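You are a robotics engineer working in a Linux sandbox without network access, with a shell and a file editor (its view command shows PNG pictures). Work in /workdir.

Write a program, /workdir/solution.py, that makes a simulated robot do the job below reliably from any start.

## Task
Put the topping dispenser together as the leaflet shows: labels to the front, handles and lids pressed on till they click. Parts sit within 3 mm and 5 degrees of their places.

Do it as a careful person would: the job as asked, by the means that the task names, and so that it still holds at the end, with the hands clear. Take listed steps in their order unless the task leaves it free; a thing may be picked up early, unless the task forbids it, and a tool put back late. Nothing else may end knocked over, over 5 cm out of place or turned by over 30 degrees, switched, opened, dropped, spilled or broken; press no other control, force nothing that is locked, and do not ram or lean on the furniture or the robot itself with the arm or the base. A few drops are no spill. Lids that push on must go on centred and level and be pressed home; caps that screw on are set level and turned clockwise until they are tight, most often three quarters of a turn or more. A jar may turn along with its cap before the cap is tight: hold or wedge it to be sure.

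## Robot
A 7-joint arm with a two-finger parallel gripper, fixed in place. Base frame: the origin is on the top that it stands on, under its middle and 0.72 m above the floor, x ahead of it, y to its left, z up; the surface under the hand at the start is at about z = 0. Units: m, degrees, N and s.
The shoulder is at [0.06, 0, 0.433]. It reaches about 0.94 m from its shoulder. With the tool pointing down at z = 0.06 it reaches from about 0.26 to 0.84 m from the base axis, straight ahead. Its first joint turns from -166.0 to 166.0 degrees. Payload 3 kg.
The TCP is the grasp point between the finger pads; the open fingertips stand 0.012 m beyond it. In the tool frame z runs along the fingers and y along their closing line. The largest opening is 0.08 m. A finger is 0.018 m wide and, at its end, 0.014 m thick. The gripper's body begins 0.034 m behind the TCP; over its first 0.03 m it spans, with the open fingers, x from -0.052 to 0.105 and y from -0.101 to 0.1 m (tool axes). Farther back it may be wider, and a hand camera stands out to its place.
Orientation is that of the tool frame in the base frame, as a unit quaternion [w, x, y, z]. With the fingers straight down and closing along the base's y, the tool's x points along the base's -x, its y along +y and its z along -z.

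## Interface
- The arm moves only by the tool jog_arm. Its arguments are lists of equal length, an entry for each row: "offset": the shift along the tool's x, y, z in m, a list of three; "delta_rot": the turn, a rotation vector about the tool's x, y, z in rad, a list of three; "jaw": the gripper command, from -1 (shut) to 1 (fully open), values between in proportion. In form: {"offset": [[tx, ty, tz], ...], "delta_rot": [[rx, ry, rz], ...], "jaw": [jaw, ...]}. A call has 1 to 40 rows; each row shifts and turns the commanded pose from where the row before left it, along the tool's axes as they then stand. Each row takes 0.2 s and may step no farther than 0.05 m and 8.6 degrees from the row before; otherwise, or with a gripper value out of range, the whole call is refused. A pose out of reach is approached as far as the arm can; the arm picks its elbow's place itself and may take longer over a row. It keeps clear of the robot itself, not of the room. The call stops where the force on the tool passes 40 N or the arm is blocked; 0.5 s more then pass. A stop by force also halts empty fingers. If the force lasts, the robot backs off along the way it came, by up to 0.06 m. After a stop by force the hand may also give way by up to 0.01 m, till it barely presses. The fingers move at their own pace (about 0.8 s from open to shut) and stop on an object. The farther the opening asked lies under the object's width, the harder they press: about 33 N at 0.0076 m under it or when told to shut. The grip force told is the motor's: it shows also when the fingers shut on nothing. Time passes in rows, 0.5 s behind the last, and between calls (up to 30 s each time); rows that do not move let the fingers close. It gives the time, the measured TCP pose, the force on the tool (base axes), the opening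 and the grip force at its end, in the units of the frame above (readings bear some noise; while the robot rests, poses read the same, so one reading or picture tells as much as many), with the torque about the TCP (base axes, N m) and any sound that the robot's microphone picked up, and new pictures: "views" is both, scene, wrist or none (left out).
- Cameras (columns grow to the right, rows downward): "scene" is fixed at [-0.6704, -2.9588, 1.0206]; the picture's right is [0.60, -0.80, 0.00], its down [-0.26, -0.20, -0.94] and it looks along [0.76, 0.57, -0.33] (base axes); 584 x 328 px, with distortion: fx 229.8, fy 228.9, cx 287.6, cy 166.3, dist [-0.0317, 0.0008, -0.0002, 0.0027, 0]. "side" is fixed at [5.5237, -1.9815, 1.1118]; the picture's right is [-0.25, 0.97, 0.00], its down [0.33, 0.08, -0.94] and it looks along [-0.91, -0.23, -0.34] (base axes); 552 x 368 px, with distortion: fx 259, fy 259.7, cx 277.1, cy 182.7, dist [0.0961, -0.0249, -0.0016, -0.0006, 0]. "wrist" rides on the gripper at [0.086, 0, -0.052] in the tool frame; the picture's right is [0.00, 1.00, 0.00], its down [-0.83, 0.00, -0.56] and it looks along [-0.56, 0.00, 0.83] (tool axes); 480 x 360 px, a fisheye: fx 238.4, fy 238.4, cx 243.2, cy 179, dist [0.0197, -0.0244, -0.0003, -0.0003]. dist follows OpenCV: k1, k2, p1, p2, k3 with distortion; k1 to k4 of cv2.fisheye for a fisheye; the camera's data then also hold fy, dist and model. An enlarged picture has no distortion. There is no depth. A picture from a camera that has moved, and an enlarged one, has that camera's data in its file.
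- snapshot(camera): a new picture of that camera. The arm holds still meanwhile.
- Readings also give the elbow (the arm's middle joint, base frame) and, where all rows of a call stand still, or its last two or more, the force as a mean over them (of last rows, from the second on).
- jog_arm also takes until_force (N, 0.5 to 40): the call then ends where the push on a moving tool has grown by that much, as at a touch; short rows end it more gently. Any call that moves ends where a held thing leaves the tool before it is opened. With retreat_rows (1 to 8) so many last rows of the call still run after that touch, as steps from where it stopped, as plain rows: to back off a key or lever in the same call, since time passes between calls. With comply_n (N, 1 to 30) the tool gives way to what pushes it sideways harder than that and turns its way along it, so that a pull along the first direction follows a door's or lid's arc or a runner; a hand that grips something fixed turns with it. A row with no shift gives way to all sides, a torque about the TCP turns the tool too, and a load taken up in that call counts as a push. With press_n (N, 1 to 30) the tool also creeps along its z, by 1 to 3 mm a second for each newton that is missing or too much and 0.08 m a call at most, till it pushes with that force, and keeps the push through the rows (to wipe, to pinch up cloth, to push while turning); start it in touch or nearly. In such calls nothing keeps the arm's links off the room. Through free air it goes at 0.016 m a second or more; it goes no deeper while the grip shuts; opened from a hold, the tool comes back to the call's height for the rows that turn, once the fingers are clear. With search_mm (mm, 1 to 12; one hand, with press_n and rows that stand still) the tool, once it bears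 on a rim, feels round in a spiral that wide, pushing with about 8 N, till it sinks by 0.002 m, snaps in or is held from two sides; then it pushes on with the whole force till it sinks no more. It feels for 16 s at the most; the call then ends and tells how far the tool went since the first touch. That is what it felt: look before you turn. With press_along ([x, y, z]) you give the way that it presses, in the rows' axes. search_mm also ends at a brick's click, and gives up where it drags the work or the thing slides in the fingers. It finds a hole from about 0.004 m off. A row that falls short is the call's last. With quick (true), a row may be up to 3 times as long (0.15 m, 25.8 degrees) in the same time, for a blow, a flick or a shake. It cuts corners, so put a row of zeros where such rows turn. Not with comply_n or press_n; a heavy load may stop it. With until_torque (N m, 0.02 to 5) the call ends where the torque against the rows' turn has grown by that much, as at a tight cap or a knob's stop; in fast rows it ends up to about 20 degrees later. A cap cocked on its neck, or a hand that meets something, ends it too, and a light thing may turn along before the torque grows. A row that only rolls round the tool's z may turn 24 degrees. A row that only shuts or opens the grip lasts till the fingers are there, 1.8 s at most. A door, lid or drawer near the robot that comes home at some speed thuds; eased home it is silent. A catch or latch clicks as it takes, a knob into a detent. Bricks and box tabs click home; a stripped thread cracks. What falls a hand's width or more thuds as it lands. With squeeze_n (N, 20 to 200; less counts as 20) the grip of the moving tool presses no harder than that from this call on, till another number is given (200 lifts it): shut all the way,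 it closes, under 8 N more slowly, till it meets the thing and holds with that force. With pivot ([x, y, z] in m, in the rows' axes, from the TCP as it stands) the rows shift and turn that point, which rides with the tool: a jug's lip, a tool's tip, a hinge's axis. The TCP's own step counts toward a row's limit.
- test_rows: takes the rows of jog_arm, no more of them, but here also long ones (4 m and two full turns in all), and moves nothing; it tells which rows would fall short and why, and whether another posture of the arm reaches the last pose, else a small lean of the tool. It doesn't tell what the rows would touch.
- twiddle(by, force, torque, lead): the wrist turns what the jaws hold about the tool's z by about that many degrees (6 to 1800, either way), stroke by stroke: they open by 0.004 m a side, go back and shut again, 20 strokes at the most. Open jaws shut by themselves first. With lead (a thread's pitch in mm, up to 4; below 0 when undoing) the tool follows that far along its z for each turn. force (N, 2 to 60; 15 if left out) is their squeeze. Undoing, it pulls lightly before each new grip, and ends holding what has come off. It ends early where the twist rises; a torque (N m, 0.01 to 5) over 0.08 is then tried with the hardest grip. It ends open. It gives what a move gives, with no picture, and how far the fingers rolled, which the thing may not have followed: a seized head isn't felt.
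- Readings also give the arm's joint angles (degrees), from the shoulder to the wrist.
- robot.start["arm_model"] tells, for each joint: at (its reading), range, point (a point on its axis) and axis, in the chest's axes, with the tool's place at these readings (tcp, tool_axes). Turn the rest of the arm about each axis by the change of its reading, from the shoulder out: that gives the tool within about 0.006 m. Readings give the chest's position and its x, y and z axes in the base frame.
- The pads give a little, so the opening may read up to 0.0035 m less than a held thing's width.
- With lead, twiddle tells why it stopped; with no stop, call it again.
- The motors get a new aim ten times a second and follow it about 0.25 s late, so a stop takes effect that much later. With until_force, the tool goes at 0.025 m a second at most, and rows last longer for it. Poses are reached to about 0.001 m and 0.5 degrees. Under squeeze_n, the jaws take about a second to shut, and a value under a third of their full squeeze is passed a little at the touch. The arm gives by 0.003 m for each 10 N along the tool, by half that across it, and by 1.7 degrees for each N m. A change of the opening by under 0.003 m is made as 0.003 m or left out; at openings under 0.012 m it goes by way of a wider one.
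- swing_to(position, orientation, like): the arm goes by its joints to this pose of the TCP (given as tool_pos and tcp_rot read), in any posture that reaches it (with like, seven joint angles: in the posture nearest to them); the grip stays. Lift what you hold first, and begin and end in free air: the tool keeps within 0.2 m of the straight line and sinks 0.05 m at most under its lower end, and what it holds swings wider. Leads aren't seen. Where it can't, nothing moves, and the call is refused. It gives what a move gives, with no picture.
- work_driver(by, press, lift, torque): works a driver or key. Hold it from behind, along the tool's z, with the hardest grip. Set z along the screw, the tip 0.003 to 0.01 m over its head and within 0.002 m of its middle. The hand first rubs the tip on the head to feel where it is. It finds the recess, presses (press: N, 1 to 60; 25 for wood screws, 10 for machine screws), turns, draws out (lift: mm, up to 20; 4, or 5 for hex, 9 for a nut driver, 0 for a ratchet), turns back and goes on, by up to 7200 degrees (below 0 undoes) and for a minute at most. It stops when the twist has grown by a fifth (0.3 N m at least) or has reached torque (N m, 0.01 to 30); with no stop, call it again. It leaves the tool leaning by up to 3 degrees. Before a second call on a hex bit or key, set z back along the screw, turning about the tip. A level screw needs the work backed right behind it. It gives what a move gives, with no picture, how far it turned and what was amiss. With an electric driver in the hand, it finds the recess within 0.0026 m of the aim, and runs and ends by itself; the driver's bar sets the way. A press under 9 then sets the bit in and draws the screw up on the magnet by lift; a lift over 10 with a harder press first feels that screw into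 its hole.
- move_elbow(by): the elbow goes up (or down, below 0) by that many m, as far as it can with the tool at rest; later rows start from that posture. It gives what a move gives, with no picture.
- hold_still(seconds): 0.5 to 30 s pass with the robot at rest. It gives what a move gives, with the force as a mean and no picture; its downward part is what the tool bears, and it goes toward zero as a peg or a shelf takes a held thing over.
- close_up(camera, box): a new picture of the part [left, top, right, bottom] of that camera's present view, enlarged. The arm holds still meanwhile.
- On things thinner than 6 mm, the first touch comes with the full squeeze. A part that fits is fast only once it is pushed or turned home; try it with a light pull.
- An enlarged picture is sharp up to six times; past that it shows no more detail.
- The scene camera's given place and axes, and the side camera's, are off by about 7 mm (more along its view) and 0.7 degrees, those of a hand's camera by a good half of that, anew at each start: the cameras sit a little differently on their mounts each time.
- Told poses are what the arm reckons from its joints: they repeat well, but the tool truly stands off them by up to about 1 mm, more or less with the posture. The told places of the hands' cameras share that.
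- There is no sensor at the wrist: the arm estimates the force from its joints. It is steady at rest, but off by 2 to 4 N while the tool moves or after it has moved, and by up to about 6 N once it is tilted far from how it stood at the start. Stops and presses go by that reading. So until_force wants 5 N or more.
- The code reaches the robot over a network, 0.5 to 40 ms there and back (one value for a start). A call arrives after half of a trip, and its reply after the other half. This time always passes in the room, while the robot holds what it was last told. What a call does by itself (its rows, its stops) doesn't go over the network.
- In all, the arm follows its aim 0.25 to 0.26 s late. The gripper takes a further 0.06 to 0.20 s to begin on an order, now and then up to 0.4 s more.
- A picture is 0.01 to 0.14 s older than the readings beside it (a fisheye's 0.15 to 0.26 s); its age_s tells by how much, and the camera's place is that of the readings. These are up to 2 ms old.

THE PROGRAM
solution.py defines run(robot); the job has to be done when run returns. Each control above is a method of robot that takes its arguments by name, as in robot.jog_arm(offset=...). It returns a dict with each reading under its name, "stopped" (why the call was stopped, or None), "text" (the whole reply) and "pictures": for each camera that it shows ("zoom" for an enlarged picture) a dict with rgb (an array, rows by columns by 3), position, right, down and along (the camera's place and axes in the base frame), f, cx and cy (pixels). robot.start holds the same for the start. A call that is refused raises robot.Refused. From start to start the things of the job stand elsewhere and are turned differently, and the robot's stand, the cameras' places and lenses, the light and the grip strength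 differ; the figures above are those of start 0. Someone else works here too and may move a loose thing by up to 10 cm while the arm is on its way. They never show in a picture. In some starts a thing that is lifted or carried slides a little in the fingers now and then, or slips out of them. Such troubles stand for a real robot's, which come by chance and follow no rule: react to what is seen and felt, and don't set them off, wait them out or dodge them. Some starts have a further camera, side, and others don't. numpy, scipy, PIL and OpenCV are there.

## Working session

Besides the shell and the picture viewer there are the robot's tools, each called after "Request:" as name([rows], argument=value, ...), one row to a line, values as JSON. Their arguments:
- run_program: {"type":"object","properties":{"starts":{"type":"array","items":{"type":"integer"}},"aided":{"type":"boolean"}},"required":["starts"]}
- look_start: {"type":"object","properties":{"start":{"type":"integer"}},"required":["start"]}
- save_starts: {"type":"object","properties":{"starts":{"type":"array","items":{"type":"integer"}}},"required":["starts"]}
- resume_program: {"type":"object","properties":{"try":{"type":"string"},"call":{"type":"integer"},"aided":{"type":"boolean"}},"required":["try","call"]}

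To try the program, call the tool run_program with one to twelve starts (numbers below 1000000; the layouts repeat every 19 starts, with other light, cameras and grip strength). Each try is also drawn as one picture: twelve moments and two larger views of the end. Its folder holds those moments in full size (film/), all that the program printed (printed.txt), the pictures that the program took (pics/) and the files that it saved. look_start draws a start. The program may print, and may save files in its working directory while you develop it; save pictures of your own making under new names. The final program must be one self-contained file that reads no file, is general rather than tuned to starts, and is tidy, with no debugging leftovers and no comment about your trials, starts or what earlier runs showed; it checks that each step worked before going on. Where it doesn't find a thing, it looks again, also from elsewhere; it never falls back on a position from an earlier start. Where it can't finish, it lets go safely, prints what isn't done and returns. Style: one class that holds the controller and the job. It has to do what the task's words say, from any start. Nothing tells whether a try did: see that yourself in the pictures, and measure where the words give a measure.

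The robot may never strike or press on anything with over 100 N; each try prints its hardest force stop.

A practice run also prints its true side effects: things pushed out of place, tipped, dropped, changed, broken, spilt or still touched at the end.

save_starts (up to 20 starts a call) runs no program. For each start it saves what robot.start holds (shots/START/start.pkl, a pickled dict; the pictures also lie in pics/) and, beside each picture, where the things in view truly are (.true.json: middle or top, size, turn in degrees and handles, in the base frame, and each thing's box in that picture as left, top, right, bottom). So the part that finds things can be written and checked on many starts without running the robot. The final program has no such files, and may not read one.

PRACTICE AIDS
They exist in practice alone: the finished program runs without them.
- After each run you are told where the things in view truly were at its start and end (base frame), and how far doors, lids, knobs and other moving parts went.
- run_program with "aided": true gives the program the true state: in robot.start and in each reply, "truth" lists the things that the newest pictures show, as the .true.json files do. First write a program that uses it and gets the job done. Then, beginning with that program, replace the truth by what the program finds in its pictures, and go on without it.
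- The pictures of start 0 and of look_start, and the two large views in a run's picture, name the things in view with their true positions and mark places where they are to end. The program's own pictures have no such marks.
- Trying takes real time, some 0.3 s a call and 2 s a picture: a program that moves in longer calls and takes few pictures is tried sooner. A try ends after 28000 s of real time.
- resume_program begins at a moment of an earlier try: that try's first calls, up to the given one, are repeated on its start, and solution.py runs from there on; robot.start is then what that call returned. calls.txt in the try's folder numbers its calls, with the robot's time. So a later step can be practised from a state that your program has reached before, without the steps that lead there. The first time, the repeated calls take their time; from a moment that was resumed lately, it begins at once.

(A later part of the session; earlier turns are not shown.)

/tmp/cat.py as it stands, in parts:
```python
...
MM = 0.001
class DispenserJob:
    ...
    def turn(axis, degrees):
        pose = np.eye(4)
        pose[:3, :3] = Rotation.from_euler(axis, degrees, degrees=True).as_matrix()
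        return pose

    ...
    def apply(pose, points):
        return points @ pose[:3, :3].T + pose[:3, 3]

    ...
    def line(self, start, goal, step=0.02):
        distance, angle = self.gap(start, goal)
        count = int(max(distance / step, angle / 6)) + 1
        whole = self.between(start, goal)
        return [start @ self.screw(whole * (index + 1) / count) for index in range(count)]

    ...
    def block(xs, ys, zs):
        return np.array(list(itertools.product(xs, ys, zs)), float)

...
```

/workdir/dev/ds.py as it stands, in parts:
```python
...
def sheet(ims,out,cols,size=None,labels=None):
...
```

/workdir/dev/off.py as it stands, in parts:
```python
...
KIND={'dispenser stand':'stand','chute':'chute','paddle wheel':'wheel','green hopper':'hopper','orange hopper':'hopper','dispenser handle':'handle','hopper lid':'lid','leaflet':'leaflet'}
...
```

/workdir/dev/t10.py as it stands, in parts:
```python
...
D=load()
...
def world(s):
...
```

```bash
cd /workdir; cat src/f_find.py src/g_plan.py; cat dev/build.py
```

```text
    # ---------------------------------------------------------------- finding

    @staticmethod
    def grain(image, blur):
        """Edge strength, from 0 to 1, times the cosine and sine of twice the edge's direction."""
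        dx, dy = (cv2.Sobel(image, cv2.CV_32F, *order) / 4 for order in ((1, 0), (0, 1)))
        field = np.dstack([(dx * dx - dy * dy).sum(2), 2 * (dx * dy).sum(2)])
        field /= np.linalg.norm(field, axis=2, keepdims=True) + 0.12 ** 2
        return cv2.GaussianBlur(field, (0, 0), blur) * max(1.0, 0.7 * blur)

    @staticmethod
    def doubled(normals):
        return np.c_[normals[:, 0] ** 2 - normals[:, 1] ** 2, 2 * normals[:, 0] * normals[:, 1]]

    def scan(self, shape, poses, views, span, step, screens=(), ways=np.eye(3)[:2]):
        """Slides each pose over a grid along two ways; the best of each, best first, with its score."""
        ticks = np.arange(-round(span / step), round(span / step) + 1) * step
        grid = np.array(list(itertools.product(ticks, ticks)))
        middle = self.apply(poses[0], shape.middle)
        fields = [self.grain(self.tones(view), max(0.6, 0.5 * step * view.f / np.linalg.norm(middle - self.eye(view))))
                  for view in views]
        found = []
        for pose in poses:
            score, total = np.zeros(len(grid)), 1e-9
            for view, field in zip(views, fields):
                index, normals, weights = self.edges(view, shape, pose, [*screens, *self.hand(view)])
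                if len(index) < 5:
                    continue
                marks = np.cumsum(weights)
                few = np.searchsorted(marks, (np.arange(60) + 0.5) / 60 * marks[-1])
                points = self.apply(pose, shape.points[index[few]])
                pixels = self.project(view, points)
                slopes = np.stack([self.project(view, points + way * MM) - pixels for way in ways], 1) / MM
                values = self.sample(field, pixels[:, None] + grid @ slopes)
                score += np.einsum("ngk,nk->g", values, self.doubled(normals[few])) * marks[-1] / 60
                total += marks[-1]
            found.append((score.max() / total, self.shift(*grid[score.argmax()] @ ways) @ pose))
        return sorted(found, key=lambda entry: -entry[0])

    def match(self, shape, poses, views, span, step, screens=(), spread=(5, 5, 0, 0, 0, 8), axes=None,
              ways=np.eye(3)[:2], tries=3, shakes=0):
        """The best fit from a scan round the poses, and the share of its edges that agree."""
        middle = self.apply(poses[0], shape.middle)
        first = max(2, *(step * view.f / np.linalg.norm(middle - self.eye(view)) for view in views))
        reach = np.maximum(first * np.array([1, 0.7, 0.5, 0.3, 0.2, 0]), 1.5)
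        fits = [self.fit(shape, pose, views, spread, screens, reach, axes)
                for _, pose in self.scan(shape, poses, views, span, step, screens, ways)[:tries]]
        return self.shake(shape, *max(fits, key=lambda entry: entry[1]), views, spread, screens, axes, shakes)

    def shake(self, shape, pose, score, views, spread, screens=(), axes=None, count=12):
        """Fits anew from poses close by, since an edge is easily taken for its neighbour."""
        frame = self.shift(*self.apply(pose, shape.middle))
        frame[:3, :3] = np.eye(3) if axes is None else axes[:3, :3]
        sizes = np.minimum(spread, [3.2, 3.2, 3.2, 1.5, 1.5, 1.5]) * np.repeat([MM, np.radians(1)], 3)
        for index in range(count):
            shares = 2 * ((index + 1) * np.sqrt([2, 3, 5, 7, 11, 13]) % 1) - 1
            start = frame @ self.screw(sizes * shares) @ np.linalg.solve(frame, pose)
            other, agree = self.fit(shape, pose, views, spread, screens, (3, 2, 1.5, 1.5), axes, start=start)
            if agree > score:
                pose, score = other, agree
        return pose, score

    def level(self, height):
        """A grid of points over the table within reach, at a height."""
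        xs, ys = np.arange(-0.3, 1.0, self.CELL), np.arange(-1.0, 1.0, self.CELL)
        return np.dstack([*np.meshgrid(xs, ys), np.full((len(ys), len(xs)), height)])

    def seen(self, view, cells, screens):
        coarse = cells[::3, ::3]
        seen = ~self.hidden(view, coarse.reshape(-1, 3), [*screens, *self.hand(view)])
        seen = cv2.erode(seen.reshape(coarse.shape[:2]).astype(np.float32), np.ones((3, 3)))
        return cv2.resize(seen, cells.shape[1::-1], interpolation=cv2.INTER_NEAREST)

    def peaks(self, score, apart, count):
        """Rows and columns of the highest local maxima."""
        tops = np.argwhere((score == ndimage.maximum_filter(score, int(2 * apart / self.CELL) + 1)) & (score > 0))
        return [tuple(top) for top in tops[np.argsort(-score[tuple(tops.T)])[:count]]]

    def sweep(self, shape, heights, views, count):
        """Likely poses of a large upright thing, by its level edges at the given heights."""
        layers = []
        for height in heights:
            cells = self.level(height)
            seen = [self.seen(view, cells, [])[..., None] for view in views]
            field = sum(share * self.grain(self.sample(self.tones(view), self.project(view, cells)), 1.0)
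                        for view, share in zip(views, seen)) / (sum(seen) + 0.5)
            level = np.flatnonzero((np.abs(shape.points[:, 2] - height) < MM / 10))
            layers.append((np.pad(field, ((70, 70), (70, 70), (0, 0))), level[::len(level) // 50 + 1]))
        rows, columns = cells.shape[:2]
        best, best_yaw = np.zeros((2, rows, columns), np.float32)
        for yaw in np.arange(0, 360, 2.5):
            turn, score = self.turn("z", yaw), np.zeros((rows, columns), np.float32)
            for field, index in layers:
                offsets = np.rint(self.apply(turn, shape.points[index]) / self.CELL).astype(int) + 70
                ways = -self.doubled(self.apply(turn, shape.tangents[index])).astype(np.float32)
                for (x, y, _), way in zip(offsets, ways):
                    score += cv2.transform(field[y:y + rows, x:x + columns], way[None])
            best_yaw[score > best] = yaw
            best = np.maximum(best, score)
        return [self.shift(*cells[top][:2]) @ self.turn("z", best_yaw[top]) for top in self.peaks(best, 0.02, count)]

    @staticmethod
    def likeness(view, colour):
        """For each pixel, how much it looks like the colour; for black and white, on a log scale."""
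        rgb = view.rgb.astype(np.float32) / 255
        if colour in ("black", "white"):
            return np.log(rgb.max(2) + 0.08) * -1 if colour == "black" else np.log(rgb.min(2) + 0.25) * 2
        hue, saturation, value = cv2.split(cv2.cvtColor(rgb, cv2.COLOR_RGB2HSV))
        middle, width, least = {"red": (0, 11, 0.5), "orange": (23, 12, 0.5), "green": (120, 35, 0.25)}[colour]
        return ((np.abs((hue - middle + 180) % 360 - 180) < width) & (saturation > least) & (value > 0.12)).astype(np.float32)

    def spots(self, colour, height, radius, views, screens, count):
        """Places where a patch of the colour stands out from what is round it."""
        cells = self.level(height)
        ticks = np.arange(-16, 17) * self.CELL
        away = np.hypot(*np.meshgrid(ticks, ticks))
        inner, ring = (mask / np.float32(mask.sum()) for mask in
                       (away < 0.85 * radius, (away > 1.3 * radius) & (away < 1.3 * radius + 0.016)))
        votes, count_seen = 0, 0.3
        for view in views:
            seen = self.seen(view, cells, screens)
            patch = self.sample(self.likeness(view, colour), self.project(view, cells))
            votes = votes + seen * np.clip(cv2.filter2D(patch, -1, inner - ring), 0, 0.8)
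            count_seen = count_seen + seen
        reach = np.linalg.norm(cells[..., :2] - self.shoulder[:2], axis=2)
        score = cv2.GaussianBlur(votes / count_seen * (reach > 0.13) * (reach < 0.92), (0, 0), 1)
        return [(cells[top], score[top]) for top in self.peaks(score - 0.08, 0.025, count)]

    def tint(self, view, shape, pose, colour):
        """From 0 to 1, how well the picture's colour inside the shape's outline suits the colour."""
        outline = cv2.convexHull(np.rint(self.project(view, self.apply(pose, shape.corners))).astype(np.int32))
        mask = cv2.fillConvexPoly(np.zeros(view.rgb.shape[:2], np.uint8), outline, 1)
        if mask.sum() < 10:
            return 0.0
        ring = cv2.dilate(mask, np.ones((int(0.5 * mask.sum() ** 0.5) + 3,) * 2)) > mask
        likeness = self.likeness(view, colour)
        if colour in ("black", "white"):
            contrast = np.median(likeness[mask > 0]) - np.median(likeness[ring])
            inside = np.median(view.rgb[mask > 0], 0) + 40
            return float(np.clip(contrast / 0.3, 0, 1) * (inside.max() < 1.45 * inside.min()))
        return float(min(1, likeness[mask > 0].mean() / 0.5))

    # -------------------------------------------------------------- clearance

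    def boxes(self, kind, poses):
        """Centres, axes (as rows) and half sizes of the boxes round a thing, for each of the poses."""
        rows = np.array(self.BOUNDS[kind], float)
        limits = rows[:, :6].reshape(-1, 3, 2) * MM
        frames = np.array([self.turn("x", row[6]) @ self.shift(*box.mean(1)) for row, box in zip(rows, limits)])
        return self.placed_boxes(np.asarray(poses)[:, None] @ frames, np.diff(limits)[..., 0] / 2)

    @staticmethod
    def placed_boxes(frames, halves):
        centres = frames[..., :3, 3]
        return centres, frames[..., :3, :3].swapaxes(-1, -2), np.broadcast_to(halves, centres.shape)

    @staticmethod
    def separation(a, b):
        """For each row of boxes in a, at least how far it is from the one row of boxes in b."""
        (centres, axes, halves), (others, other_axes, other_halves) = a, (part[0] for part in b)
        offsets = others - centres[:, :, None]
        gaps = (np.linalg.norm(offsets, axis=3) - np.linalg.norm(halves, axis=2)[..., None]
                - np.linalg.norm(other_halves, axis=1))
        row, box, other = np.nonzero(gaps < 0.04)
        own, their = axes[row, box], other_axes[other]
        tests = np.concatenate([own, their, np.cross(own[:, :, None], their[:, None]).reshape(-1, 9, 3)], 1)
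        sizes = np.linalg.norm(tests, axis=2)
        spans = (np.abs(tests @ offsets[row, box, other, :, None])
                 - np.abs(tests @ own.swapaxes(1, 2)) @ halves[row, box, :, None]
                 - np.abs(tests @ their.swapaxes(1, 2)) @ other_halves[other, :, None])[..., 0]
        gaps[row, box, other] = np.where(sizes > 0.01, spans / np.maximum(sizes, 0.01), -1).max(1, initial=-1)
        return gaps.min((1, 2))

    def obstacles(self, things):
        parts = [self.boxes(thing.kind, [thing.pose]) for thing in things]
        return [np.concatenate(column, 1) for column in zip(*parts)]

    @staticmethod
    def lowest(boxes):
        centres, axes, halves = boxes
        return (centres[..., 2] - (np.abs(axes[..., 2]) * halves).sum(-1)).min(1)

    def hand_at(self, poses, opening, first=0):
        limits = self.hand_boxes(opening)[first:] * MM
        frames = np.array([self.shift(*box.mean(1)) for box in limits])
        return self.placed_boxes(np.asarray(poses)[:, None] @ frames, np.diff(limits)[..., 0] / 2)

    def clearance(self, poses, opening, skip=None):
        """How far the hand and forearm stay from all things but one, and the room left in the joints."""
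        points, axes, room = self.postures(poses)
        wrist, across = points[:, 5], axes[:, 5]
        forearm = points[:, 3] - wrist
        forearm -= across * (forearm * across).sum(1, keepdims=True)
        forearm /= np.linalg.norm(forearm, axis=1, keepdims=True)
        frame = np.stack([across, forearm, np.cross(across, forearm)], 1)
        arm = (np.stack([wrist, wrist + 0.2 * forearm], 1), np.stack([frame, frame], 1),
               np.broadcast_to([[0.1, 0.05, 0.05], [0.08, 0.15, 0.06]], (len(wrist), 2, 3)))
        things = [thing for thing in self.things if thing is not skip and thing is not self.held]
        gaps = self.separation(self.hand_at(poses, opening), self.obstacles(things))
        if len(things) > 1:
            gaps = np.minimum(gaps, self.separation(arm, self.obstacles(things[1:])))
        return gaps, room

    # ----------------------------------------------------------------- travel

    def route(self, goal):
        """The lowest path to the goal that passes over everything, or None."""
        a, b = self.to_polar(self.tool), self.to_polar(goal)
        distance, angle = self.gap(self.tool, goal)
        others = self.obstacles([thing for thing in self.things if thing is not self.held])
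        for extra, radii in itertools.product(np.arange(0, 0.4, 0.04), ((0, 1), (0.34, 0.62))):
            vias = [self.from_polar([np.clip(end[0], *radii), end[1], max(a[2], b[2]) + extra, *end[3:]])
                    for end in (a, b)]
            legs = [self.arc(*ends) for ends in zip([self.tool, *vias], [*vias, goal])]
            path = [self.tool, *legs[0], *legs[1], *legs[2]]
            gaps, room = self.clearance(path, self.reading["grip_width"])
            low = self.lowest(self.hand_at(legs[1], 0.08)).min()
            if self.held:
                load = self.boxes(self.held.kind, np.array(path) @ self.grip)
                gaps = np.minimum(gaps, self.separation(load, others))
                low = min(low, self.lowest(load)[len(legs[0]):-len(legs[2])].min())
            need = np.full(len(path), 0.025)
            need[:len(legs[0]) + 1] = min(0.025, gaps[0] - 3 * MM)
            need[-len(legs[2]) - 1:] = min(0.025, gaps[-1] - 3 * MM)
            if (gaps > need).all() and room[1:].min() > 0 and (low > 0.12 or (distance < 0.04 and angle < 12)):
                return path[1:]
        return None

    def travel(self, goal, within=2 * MM):
        """Goes to the goal through free air. False if there is no way or the arm was stopped."""
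        path = self.route(goal)
        if path is None: print("NO ROUTE", self.to_polar(self.tool), self.to_polar(goal))  #D
        return path is not None and self.jog(path, rest=3) and self.settle(goal, within)

    def screens(self, *skip):
        """The shapes and poses of what may hide other things."""
        return [(self.shapes[thing.kind], thing.pose) for thing in self.things[1:]
                if not any(thing is other for other in skip)]

    def aim(self, target, yaw, tilt, distance):
        """The tool pose from which the camera looks at the target."""
        camera = self.tool_pose((0, 0, 0), yaw, tilt) @ self.LENS
        return self.tool_pose(target - camera[:3, 3] - distance * camera[:3, 2], yaw, tilt)

    def face(self, target, distance, yaw=None, tilt=12, skip=None):
        """Brings the camera to where it sees the target, looking about toward yaw if that is given."""
        now = self.to_polar(self.tool)
        options = np.array(list(itertools.product(range(0, 360, 20), (-10, 0, 12, 25, 40), (1, 1.3, 1.7))))
        poses = [self.aim(target, option[0], option[1], option[2] * distance) for option in options]
        gaps, room = self.clearance(poses, 0.08)
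        twists = np.array([self.to_polar(pose)[3] for pose in poses])
        turns = np.abs(twists - now[3]) / 6 if yaw is None else np.abs((options[:, 0] - yaw + 180) % 360 - 180)
        costs = turns + np.abs(options[:, 1] - tilt) + 40 * options[:, 2] + 2 * np.maximum(0, 20 - room)
        usable = (gaps > 0.035) & (room > 5) & (self.lowest(self.hand_at(poses, 0.08)) > 0.125)
        near = target + 0.02 * np.vstack([np.eye(3), -np.eye(3)[:2]])
        for index in np.flatnonzero(usable)[np.argsort(costs[usable])][:40]:
            eye = (poses[index] @ self.LENS)[:3, 3]
            if not any(self.blocked(*screen, near, eye).any() for screen in self.screens(skip)):
                if self.travel(poses[index]):
                    return True
        return False

    # ----------------------------------------------------------------- grasps

    def twins(self, kind):
        axis, step = self.PARTS[kind].twins
        return [self.turn(axis, angle) for angle in range(0, 360, step)]

    def grasps(self, kind, pose, tilts):
        """Ways to take a part that lies at the pose: its pose in the tool's frame, its width and the tilt."""
        if kind == "lid":
            holds = [((0, 0, 24), self.turn("z", angle)[:3, 0], 18) for angle in range(0, 180, 15)]
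        elif kind == "handle":
            holds = [((0, -1, 0), self.turn("y", angle)[:3, 0], 32) for angle in range(0, 180, 15)]
        elif kind == "wheel":
            holds = [((0, -36.5, 0.5), (1, 0, 0), 8)]
        else:
            holds = [((0, 0, 70 if kind == "chute" else 80), way, 56) for way in np.eye(3)[:2]]
        found = []
        for (point, way, width), side, tilt in itertools.product(holds, (1, -1), tilts):
            way = side * pose[:3, :3] @ way
            if abs(way[2]) < 0.13:
                lean = np.radians(abs(tilt))
                tip = (12 * np.cos(lean) + 9 * np.sin(lean)) * MM
                place = self.apply(pose, np.array(point) * MM)
                place[2] = max(place[2] + tip - 12 * MM, tip + 2.5 * MM)
                tool = self.tool_pose(place, np.degrees(np.arctan2(-way[0], way[1])), tilt)
                found.append(SimpleNamespace(grip=np.linalg.solve(tool, pose), width=width * MM, tilt=tilt))
        return found

    def strain(self, part, poses, grasps, opening, backs):
        """How awkward it is to hold the part at each pose with each grasp; infinite where it can't be."""
        tools = np.array([pose @ np.linalg.inv(grasp.grip) for pose, grasp in zip(poses, grasps)])
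        own = self.separation(self.hand_at([np.linalg.inv(grasp.grip) for grasp in grasps], 0, 6),
                              self.boxes(part.kind, [np.eye(4)]))
        least = np.minimum(own, self.lowest(self.hand_at(tools, 0, 6)))
        costs = np.zeros(len(tools))
        for back in backs:
            index = np.flatnonzero((least > 2 * MM) & np.isfinite(costs))
            if len(index):
                gaps, room = self.clearance(self.shift(*back) @ tools[index], opening, part)
                least[index] = np.minimum(least[index], gaps)
                costs[index] = np.where(room > 3, np.maximum(costs[index], 1.5 * (20 - room)), np.inf)
        return np.where(least > 2 * MM, costs + 60 * np.exp(-least / (6 * MM)), np.inf)

    def pick_strain(self, part, poses, grasps):
        return self.strain(part, poses, grasps, self.wide_open(grasps[0]), [(0, 0, up) for up in (0, 0.04, 0.08)])

    def seat_strain(self, part, goal, grasps):
        """For each grasp and each like turn of the part, the strain of setting it at the goal."""
        spec = self.PARTS[part.kind]
        way = goal[:3, :3] @ spec.way
        goals = [goal @ twin for twin in self.twins(part.kind)] if spec.twins[0] == "z" else [goal]
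        backs = [(0, 0, 0), -way * (spec.depth + 15) * MM, (0, 0, 0.07)]
        costs = [self.strain(part, [pose] * len(grasps), grasps, grasps[0].width + 0.01, backs) for pose in goals]
        return np.array(costs).T, goals

    @staticmethod
    def wide_open(grasp):
        return min(0.08, grasp.width + 0.022)

    def plan_direct(self, part, goal):
        """The best grasp that takes the part from where it lies to the goal, and its cost."""
        grasps = self.grasps(part.kind, part.pose, (-30, -20, -10, 0, 10, 20, 30, 40))
        if part.pose[2, 2] < 0.9 or not grasps:
            return None, np.inf
        costs = self.pick_strain(part, [part.pose] * len(grasps), grasps) + [abs(grasp.tilt) / 2 for grasp in grasps]
        best = np.argsort(costs)[:min(40, np.isfinite(costs).sum())]
        if len(best) == 0:
            return None, np.inf
        costs = costs[best] + self.seat_strain(part, goal, [grasps[index] for index in best])[0].min(1)
        return grasps[best[costs.argmin()]], costs.min()
import sys,glob,re
src=''.join(open(f).read() for f in sorted(glob.glob('/workdir/src/*.py')))
if len(sys.argv)>1:
    src+=''.join('\n\n'+open('/workdir/dev/'+a+'.py').read() for a in sys.argv[1:])
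else:
    src=''.join(l for l in src.splitlines(True) if not l.rstrip().endswith('#D'))
open('/workdir/solution.py','w').write(src); compile(src,'solution.py','exec'); print(len(src.splitlines()),'lines')
```

```bash
cd /workdir; cat dev/off.py dev/ds.py dev/t10.py dev/t11.py dev/x1.py; ls runs; ls runs/015*
```

```text
import sys,glob,numpy as np,cv2,time
sys.path.insert(0,'/workdir/dev')
from ds import load,sheet
from types import SimpleNamespace
def source():
    return ''.join(open(f).read() for f in sorted(glob.glob('/workdir/src/*.py')))
NS={}
exec(compile(source(),'/tmp/cat.py','exec'),NS); open('/tmp/cat.py','w').write(source())
Job=NS['DispenserJob']; MM=0.001
def job(d):
    return Job(SimpleNamespace(start=d['start']))
KIND={'dispenser stand':'stand','chute':'chute','paddle wheel':'wheel','green hopper':'hopper','orange hopper':'hopper','dispenser handle':'handle','hopper lid':'lid','leaflet':'leaflet'}
def tpose(j,t):
    k=KIND[t['name']]
    return j.shift(t['centre'][0],t['centre'][1],0.018 if k=='wheel' else 0)@j.turn('z',t['yaw'])
def draw(j,v,items,scale=2,screens=(),gamma=0.7):
    im=cv2.resize((255*(v.rgb/255.)**gamma).astype('uint8'),None,fx=scale,fy=scale,interpolation=cv2.INTER_CUBIC)
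    for shape,pose in items:
        idx,n,w=j.edges(v,shape,pose,[*screens,*j.hand(v)])
        if not len(idx): continue
        p=j.project(v,j.apply(pose,shape.points[idx])); m,c=j.find_edges(v,p,n,2)
        for q,mm,cc in zip(p,m,c):
            col=(0,255,0) if abs(mm)<0.8 and cc>0.3 else (255,255,0) if abs(mm)<1.5 and cc>0.3 else (255,0,255)
            cv2.circle(im,tuple(int(round(x*8)) for x in (q+0.5)*scale-0.5),8,col,-1,cv2.LINE_AA,3)
    return im[::-1,::-1]
def err(j,a,b):
    s=j.between(a,b); return np.r_[s[:3]*1000,np.degrees(s[3:])]
np.set_printoptions(precision=2,suppress=True,linewidth=170)
import pickle,glob,numpy as np
def load():
    D={}
    for f in sorted(glob.glob('/workdir/runs/01[234]_start*/data.pkl')):
        s=int(f.split('start')[1].split('/')[0]); D[s]=pickle.load(open(f,'rb'))
    for d in D.values():
        for v in d['wide']+d['stand']+[v for t,v in d['look']]: v.centre=v.centre-0.5
    return dict(sorted(D.items()))
def sheet(ims,out,cols,size=None,labels=None):
    import cv2
    if size: ims=[cv2.resize(i,(int(i.shape[1]*size/max(i.shape[:2])),int(i.shape[0]*size/max(i.shape[:2]))),interpolation=cv2.INTER_AREA) for i in ims]
    w=max(i.shape[1] for i in ims);h=max(i.shape[0] for i in ims)
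    W=np.zeros((h*((len(ims)+cols-1)//cols),w*cols,3),'uint8')
    for k,i in enumerate(ims):
        if i.ndim==2: i=np.dstack([i]*3)
        i=np.ascontiguousarray(i)
        if labels: cv2.putText(i,str(labels[k]),(3,14),0,0.45,(255,255,0),1)
        W[h*(k//cols):h*(k//cols)+i.shape[0],w*(k%cols):w*(k%cols)+i.shape[1]]=i
    cv2.imwrite(out,W[:,:,::-1])
from off import *
import pickle
D=load()
LEAF={7:(0.041,0.52,85),14:(0.033,0.474,85),16:(0.031,0.468,84),17:(0.074,0.525,93),2:(0.05,0.46,90),11:(0.03,0.46,90),13:(0.03,0.46,90),15:(0.06,0.47,90)}
def world(s):
    d=D[s]; j=job(d)
    for t in d['truth']:
        k=KIND.get(t['name'])
        if not k: continue
        P=tpose(j,t)
        if k=='handle': P=P@j.shift(z=0.01)@j.turn('x',-90)
        j.things.append(j.thing(k,t['name'].split()[0],P))
        if k=='stand': j.stand=j.things[-1]
    if not any(t.kind=='leaflet' for t in j.things): j.things.append(j.thing('leaflet',None,j.shift(*LEAF[s][:2])@j.turn('z',LEAF[s][2])))
    return j
if __name__=='__main__':
  for s in D:
    j=world(s); placed={}; out=[]; t0=time.time()
    for k,spec in j.PARTS.items():
        for slot in (0,1):
            mate=j.stand.pose@j.shift(0.1*slot-0.05) if k=='chute' else placed[spec.onto,slot].pose
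            goal=mate@j.shift(*np.array(spec.place)*MM)
            c=[t for t in j.things if t.kind==k and t.slot is None and (k!='hopper' or t.colour==('green','orange')[slot])]
            if k=='handle':
                p=c[0]; gs=j.grasps(k,j.shift(0.5,0,0.016),(-30,-20,-10,0,10,20,30)); cs=j.seat_strain(p,goal,gs)[0].min(1)+[abs(g.tilt)/2 for g in gs]; g,cost=gs[cs.argmin()],cs.min()
            else:
                pl=[j.plan_direct(p,goal) for p in c]; i=np.argmin([x[1] for x in pl]); p=c[i]; g,cost=pl[i]
            out.append('%s %s/%.0f'%(k[:2],g.tilt if g else '-',cost))
            p.pose=goal; p.slot=slot; placed[k,slot]=p
    print(s,' | '.join(out),'%.0fs'%(time.time()-t0))
from t10 import *
def why(j,part,poses,grasps,opening,backs):
    for pose,g in zip(poses,grasps):
        T=pose@np.linalg.inv(g.grip); row=[]
        for b in backs:
            t=j.shift(*b)@T; al=j.things; worst=[]
            for o in al:
                if o is part: continue
                j.things=[al[0],o] if o is not al[0] else [o]
                worst.append((j.separation(j.hand_at([t],opening),j.obstacles([o]))[0],o.kind))
            j.things=al; gp,room=j.clearance([t],opening,part)
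            row.append('%s %.0f all %.0f room %.0f'%(min(worst)[1],min(worst)[0]*1000,gp[0]*1000,room[0]))
        print('   tilt',g.tilt,j.to_polar(T)[[0,1,3]],'low %.0f'%(1000*j.lowest(j.hand_at([T],0,6))[0]),' | '.join(row))
for s,k in ((0,'handle'),(1,'handle'),(7,'handle'),(18,'handle'),(1,'chute')):
    j=world(s); print(s,k,j.to_polar(j.stand.pose@j.DOWN)[:4])
    ch=[t for t in j.things if t.kind=='chute']
    for slot in (0,1):
        ch[slot].pose=j.stand.pose@j.shift(0.1*slot-0.05,0.00265,0.077)
    j.things=[t for t in j.things if t.kind!='wheel']
    goal=ch[1].pose@j.shift(0,-.0433,.053) if k=='handle' else ch[1].pose
    p=[t for t in j.things if t.kind==k][-1]
    gs=j.grasps(k,j.shift(0.5,0,0.016),(-15,0,15))
    why(j,p,[goal]*len(gs),gs,gs[0].width+.01,[(0,0,0),(0,0,.07)])
for s in (3,14,17):
    j=world(s); print(s)
    for t,sl in zip([t for t in j.things if t.kind=='chute'],(0,1)): t.pose=j.stand.pose@j.shift(0.1*sl-0.05,0.00265,0.077)
    for p in [t for t in j.things if t.kind=='wheel']:
        gs=j.grasps('wheel',p.pose,(-10,10)); why(j,p,[p.pose]*len(gs),gs,.03,[(0,0,0)])
def run(robot):
    j=DispenserJob(robot); np.set_printoptions(precision=3,suppress=True,linewidth=200)
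    print(np.degrees(j.joint_range).round().tolist())
    def go(p):
        T=j.from_polar([*p,0,0]); ok=j.jog(j.arc(j.tool,T),rest=3)
        print(p,ok,np.round(j.gap(j.tool,T),4),j.reading['joint angles'],j.reading['elbow'],str(j.reading['stopped'])[:150])
    def test(p):
        T=j.from_polar([*p,0,0]); path=[j.tool]+j.arc(j.tool,T); rows=np.array([j.between(a,b) for a,b in zip(path,path[1:])])
        r=robot.test_rows(offset=rows[:,:3].tolist(),delta_rot=rows[:,3:].tolist(),jaw=[1]*len(rows)); print('TEST',p,{k:v for k,v in r.items() if k in('text','stopped')},list(r)[:6])
    go([0.4,-42,0.34,0]); test([0.23,-42,0.34,0]); go([0.3,-42,0.34,0]); go([0.26,-42,0.34,0]); go([0.23,-42,0.34,0]); go([0.23,-42,0.25,0]);go([0.23,-42,0.16,0]); go([0.23,-42,0.2,90]);
    go([0.4,-42,0.3,0]); go([0.4,-42,0.3,0]); go([0.27,-30,0.2,100]); test([0.27,-30,0.2,210]); go([0.19,-70,0.16,0]);go([0.45,-20,0.3,0]); go([0.45,0,0.3,0])
002_start9
003_start9
004_start9
005_start9
006_start17
007_start17
008_start17
009_start17
010_start17
011_start17
012_start0
012_start9
013_start1
013_start11
013_start12
013_start13
013_start18
013_start2
013_start4
013_start5
013_start6
013_start8
014_start10
014_start14
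014_start15
014_start16
014_start17
014_start3
014_start7
015_start1
calls.txt
film
film.png
pics
printed.txt
solution.py
```

View /workdir/start0/pics/000_wrist.png

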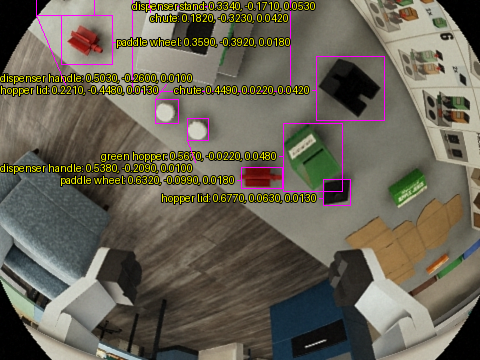

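```bash
cd /workdir; cat > dev/maps.py <<'EOF'
from t10 import *
def drawmap(j,truth=None,size=420):
    im=np.full((size,size,3),235,'uint8')
    sc=size/1.5
    def px(p): return np.c_[size/2-p[:,1]*sc, size*0.68-p[:,0]*sc]
    col={'stand':(120,120,120),'leaflet':(60,60,220),'robot':(0,0,0),'chute':(20,20,20),'wheel':(220,0,0),'handle':(0,180,180),'lid':(150,0,150)}
    for r in (0.3,0.5,0.7): cv2.circle(im,tuple(int(v) for v in px(j.shoulder[None])[0]),int(r*sc),(200,200,200),1)
    for t in j.things:
        c=col.get(t.kind) or ((0,160,0) if t.colour=='green' else (255,140,0))
        for row in j.BOUNDS[t.kind]:
            P=j.apply(t.pose@j.turn('x',row[6]),j.block(row[0:2],row[2:4],row[4:6])*MM)
            cv2.polylines(im,[cv2.convexHull(np.rint(px(P)).astype(np.int32))],True,c,1,cv2.LINE_AA)
        if t.kind in('stand','wheel','hopper'):
            P=px(j.apply(t.pose,np.array([[0,0,0],[0,-0.1 if t.kind=='stand' else -0.05,0]])));cv2.line(im,tuple(int(v) for v in P[0]),tuple(int(v) for v in P[1]),c,1)
    if truth:
        for t in truth:
            if t['name'] not in KIND:
                p=px(np.array([t['centre']]))[0]; cv2.putText(im,t['name'][:9],(int(p[0]),int(p[1])),0,0.3,(90,60,0),1)
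    return im
if __name__=='__main__':
    ims=[drawmap(world(s),D[s]['truth']) for s in D]
    sheet(ims[:10],'/tmp/m1.png',4,labels=list(D)[:10]); sheet(ims[10:],'/tmp/m2.png',4,labels=list(D)[10:])
    print(set(t['name'] for s in D for t in D[s]['truth']))
    print(D[0]['truth'][:3])
EOF
cd dev; python3 maps.py
```

```text
{'orange hopper', 'apple juice pack', 'green hopper', 'paddle wheel', 'hopper lid', 'leaflet', 'dispenser handle', 'chute', 'dispenser stand'}
[{'name': 'dispenser stand', 'centre': [0.334, -0.171, 0.053], 'size': [0.21, 0.126, 0.105], 'yaw': 163.0, 'tilt': 0, 'foot_top_z': [0.0, 0.105]}, {'name': 'chute', 'centre': [0.182, -0.323, 0.042], 'size': [0.056, 0.056, 0.084], 'yaw': -76.0, 'tilt': 0, 'foot_top_z': [0.0, 0.084]}, {'name': 'paddle wheel', 'centre': [0.359, -0.392, 0.018], 'size': [0.04, 0.036, 0.078], 'yaw': 141.0, 'tilt': 90, 'foot_top_z': [0.0, 0.036]}]
```

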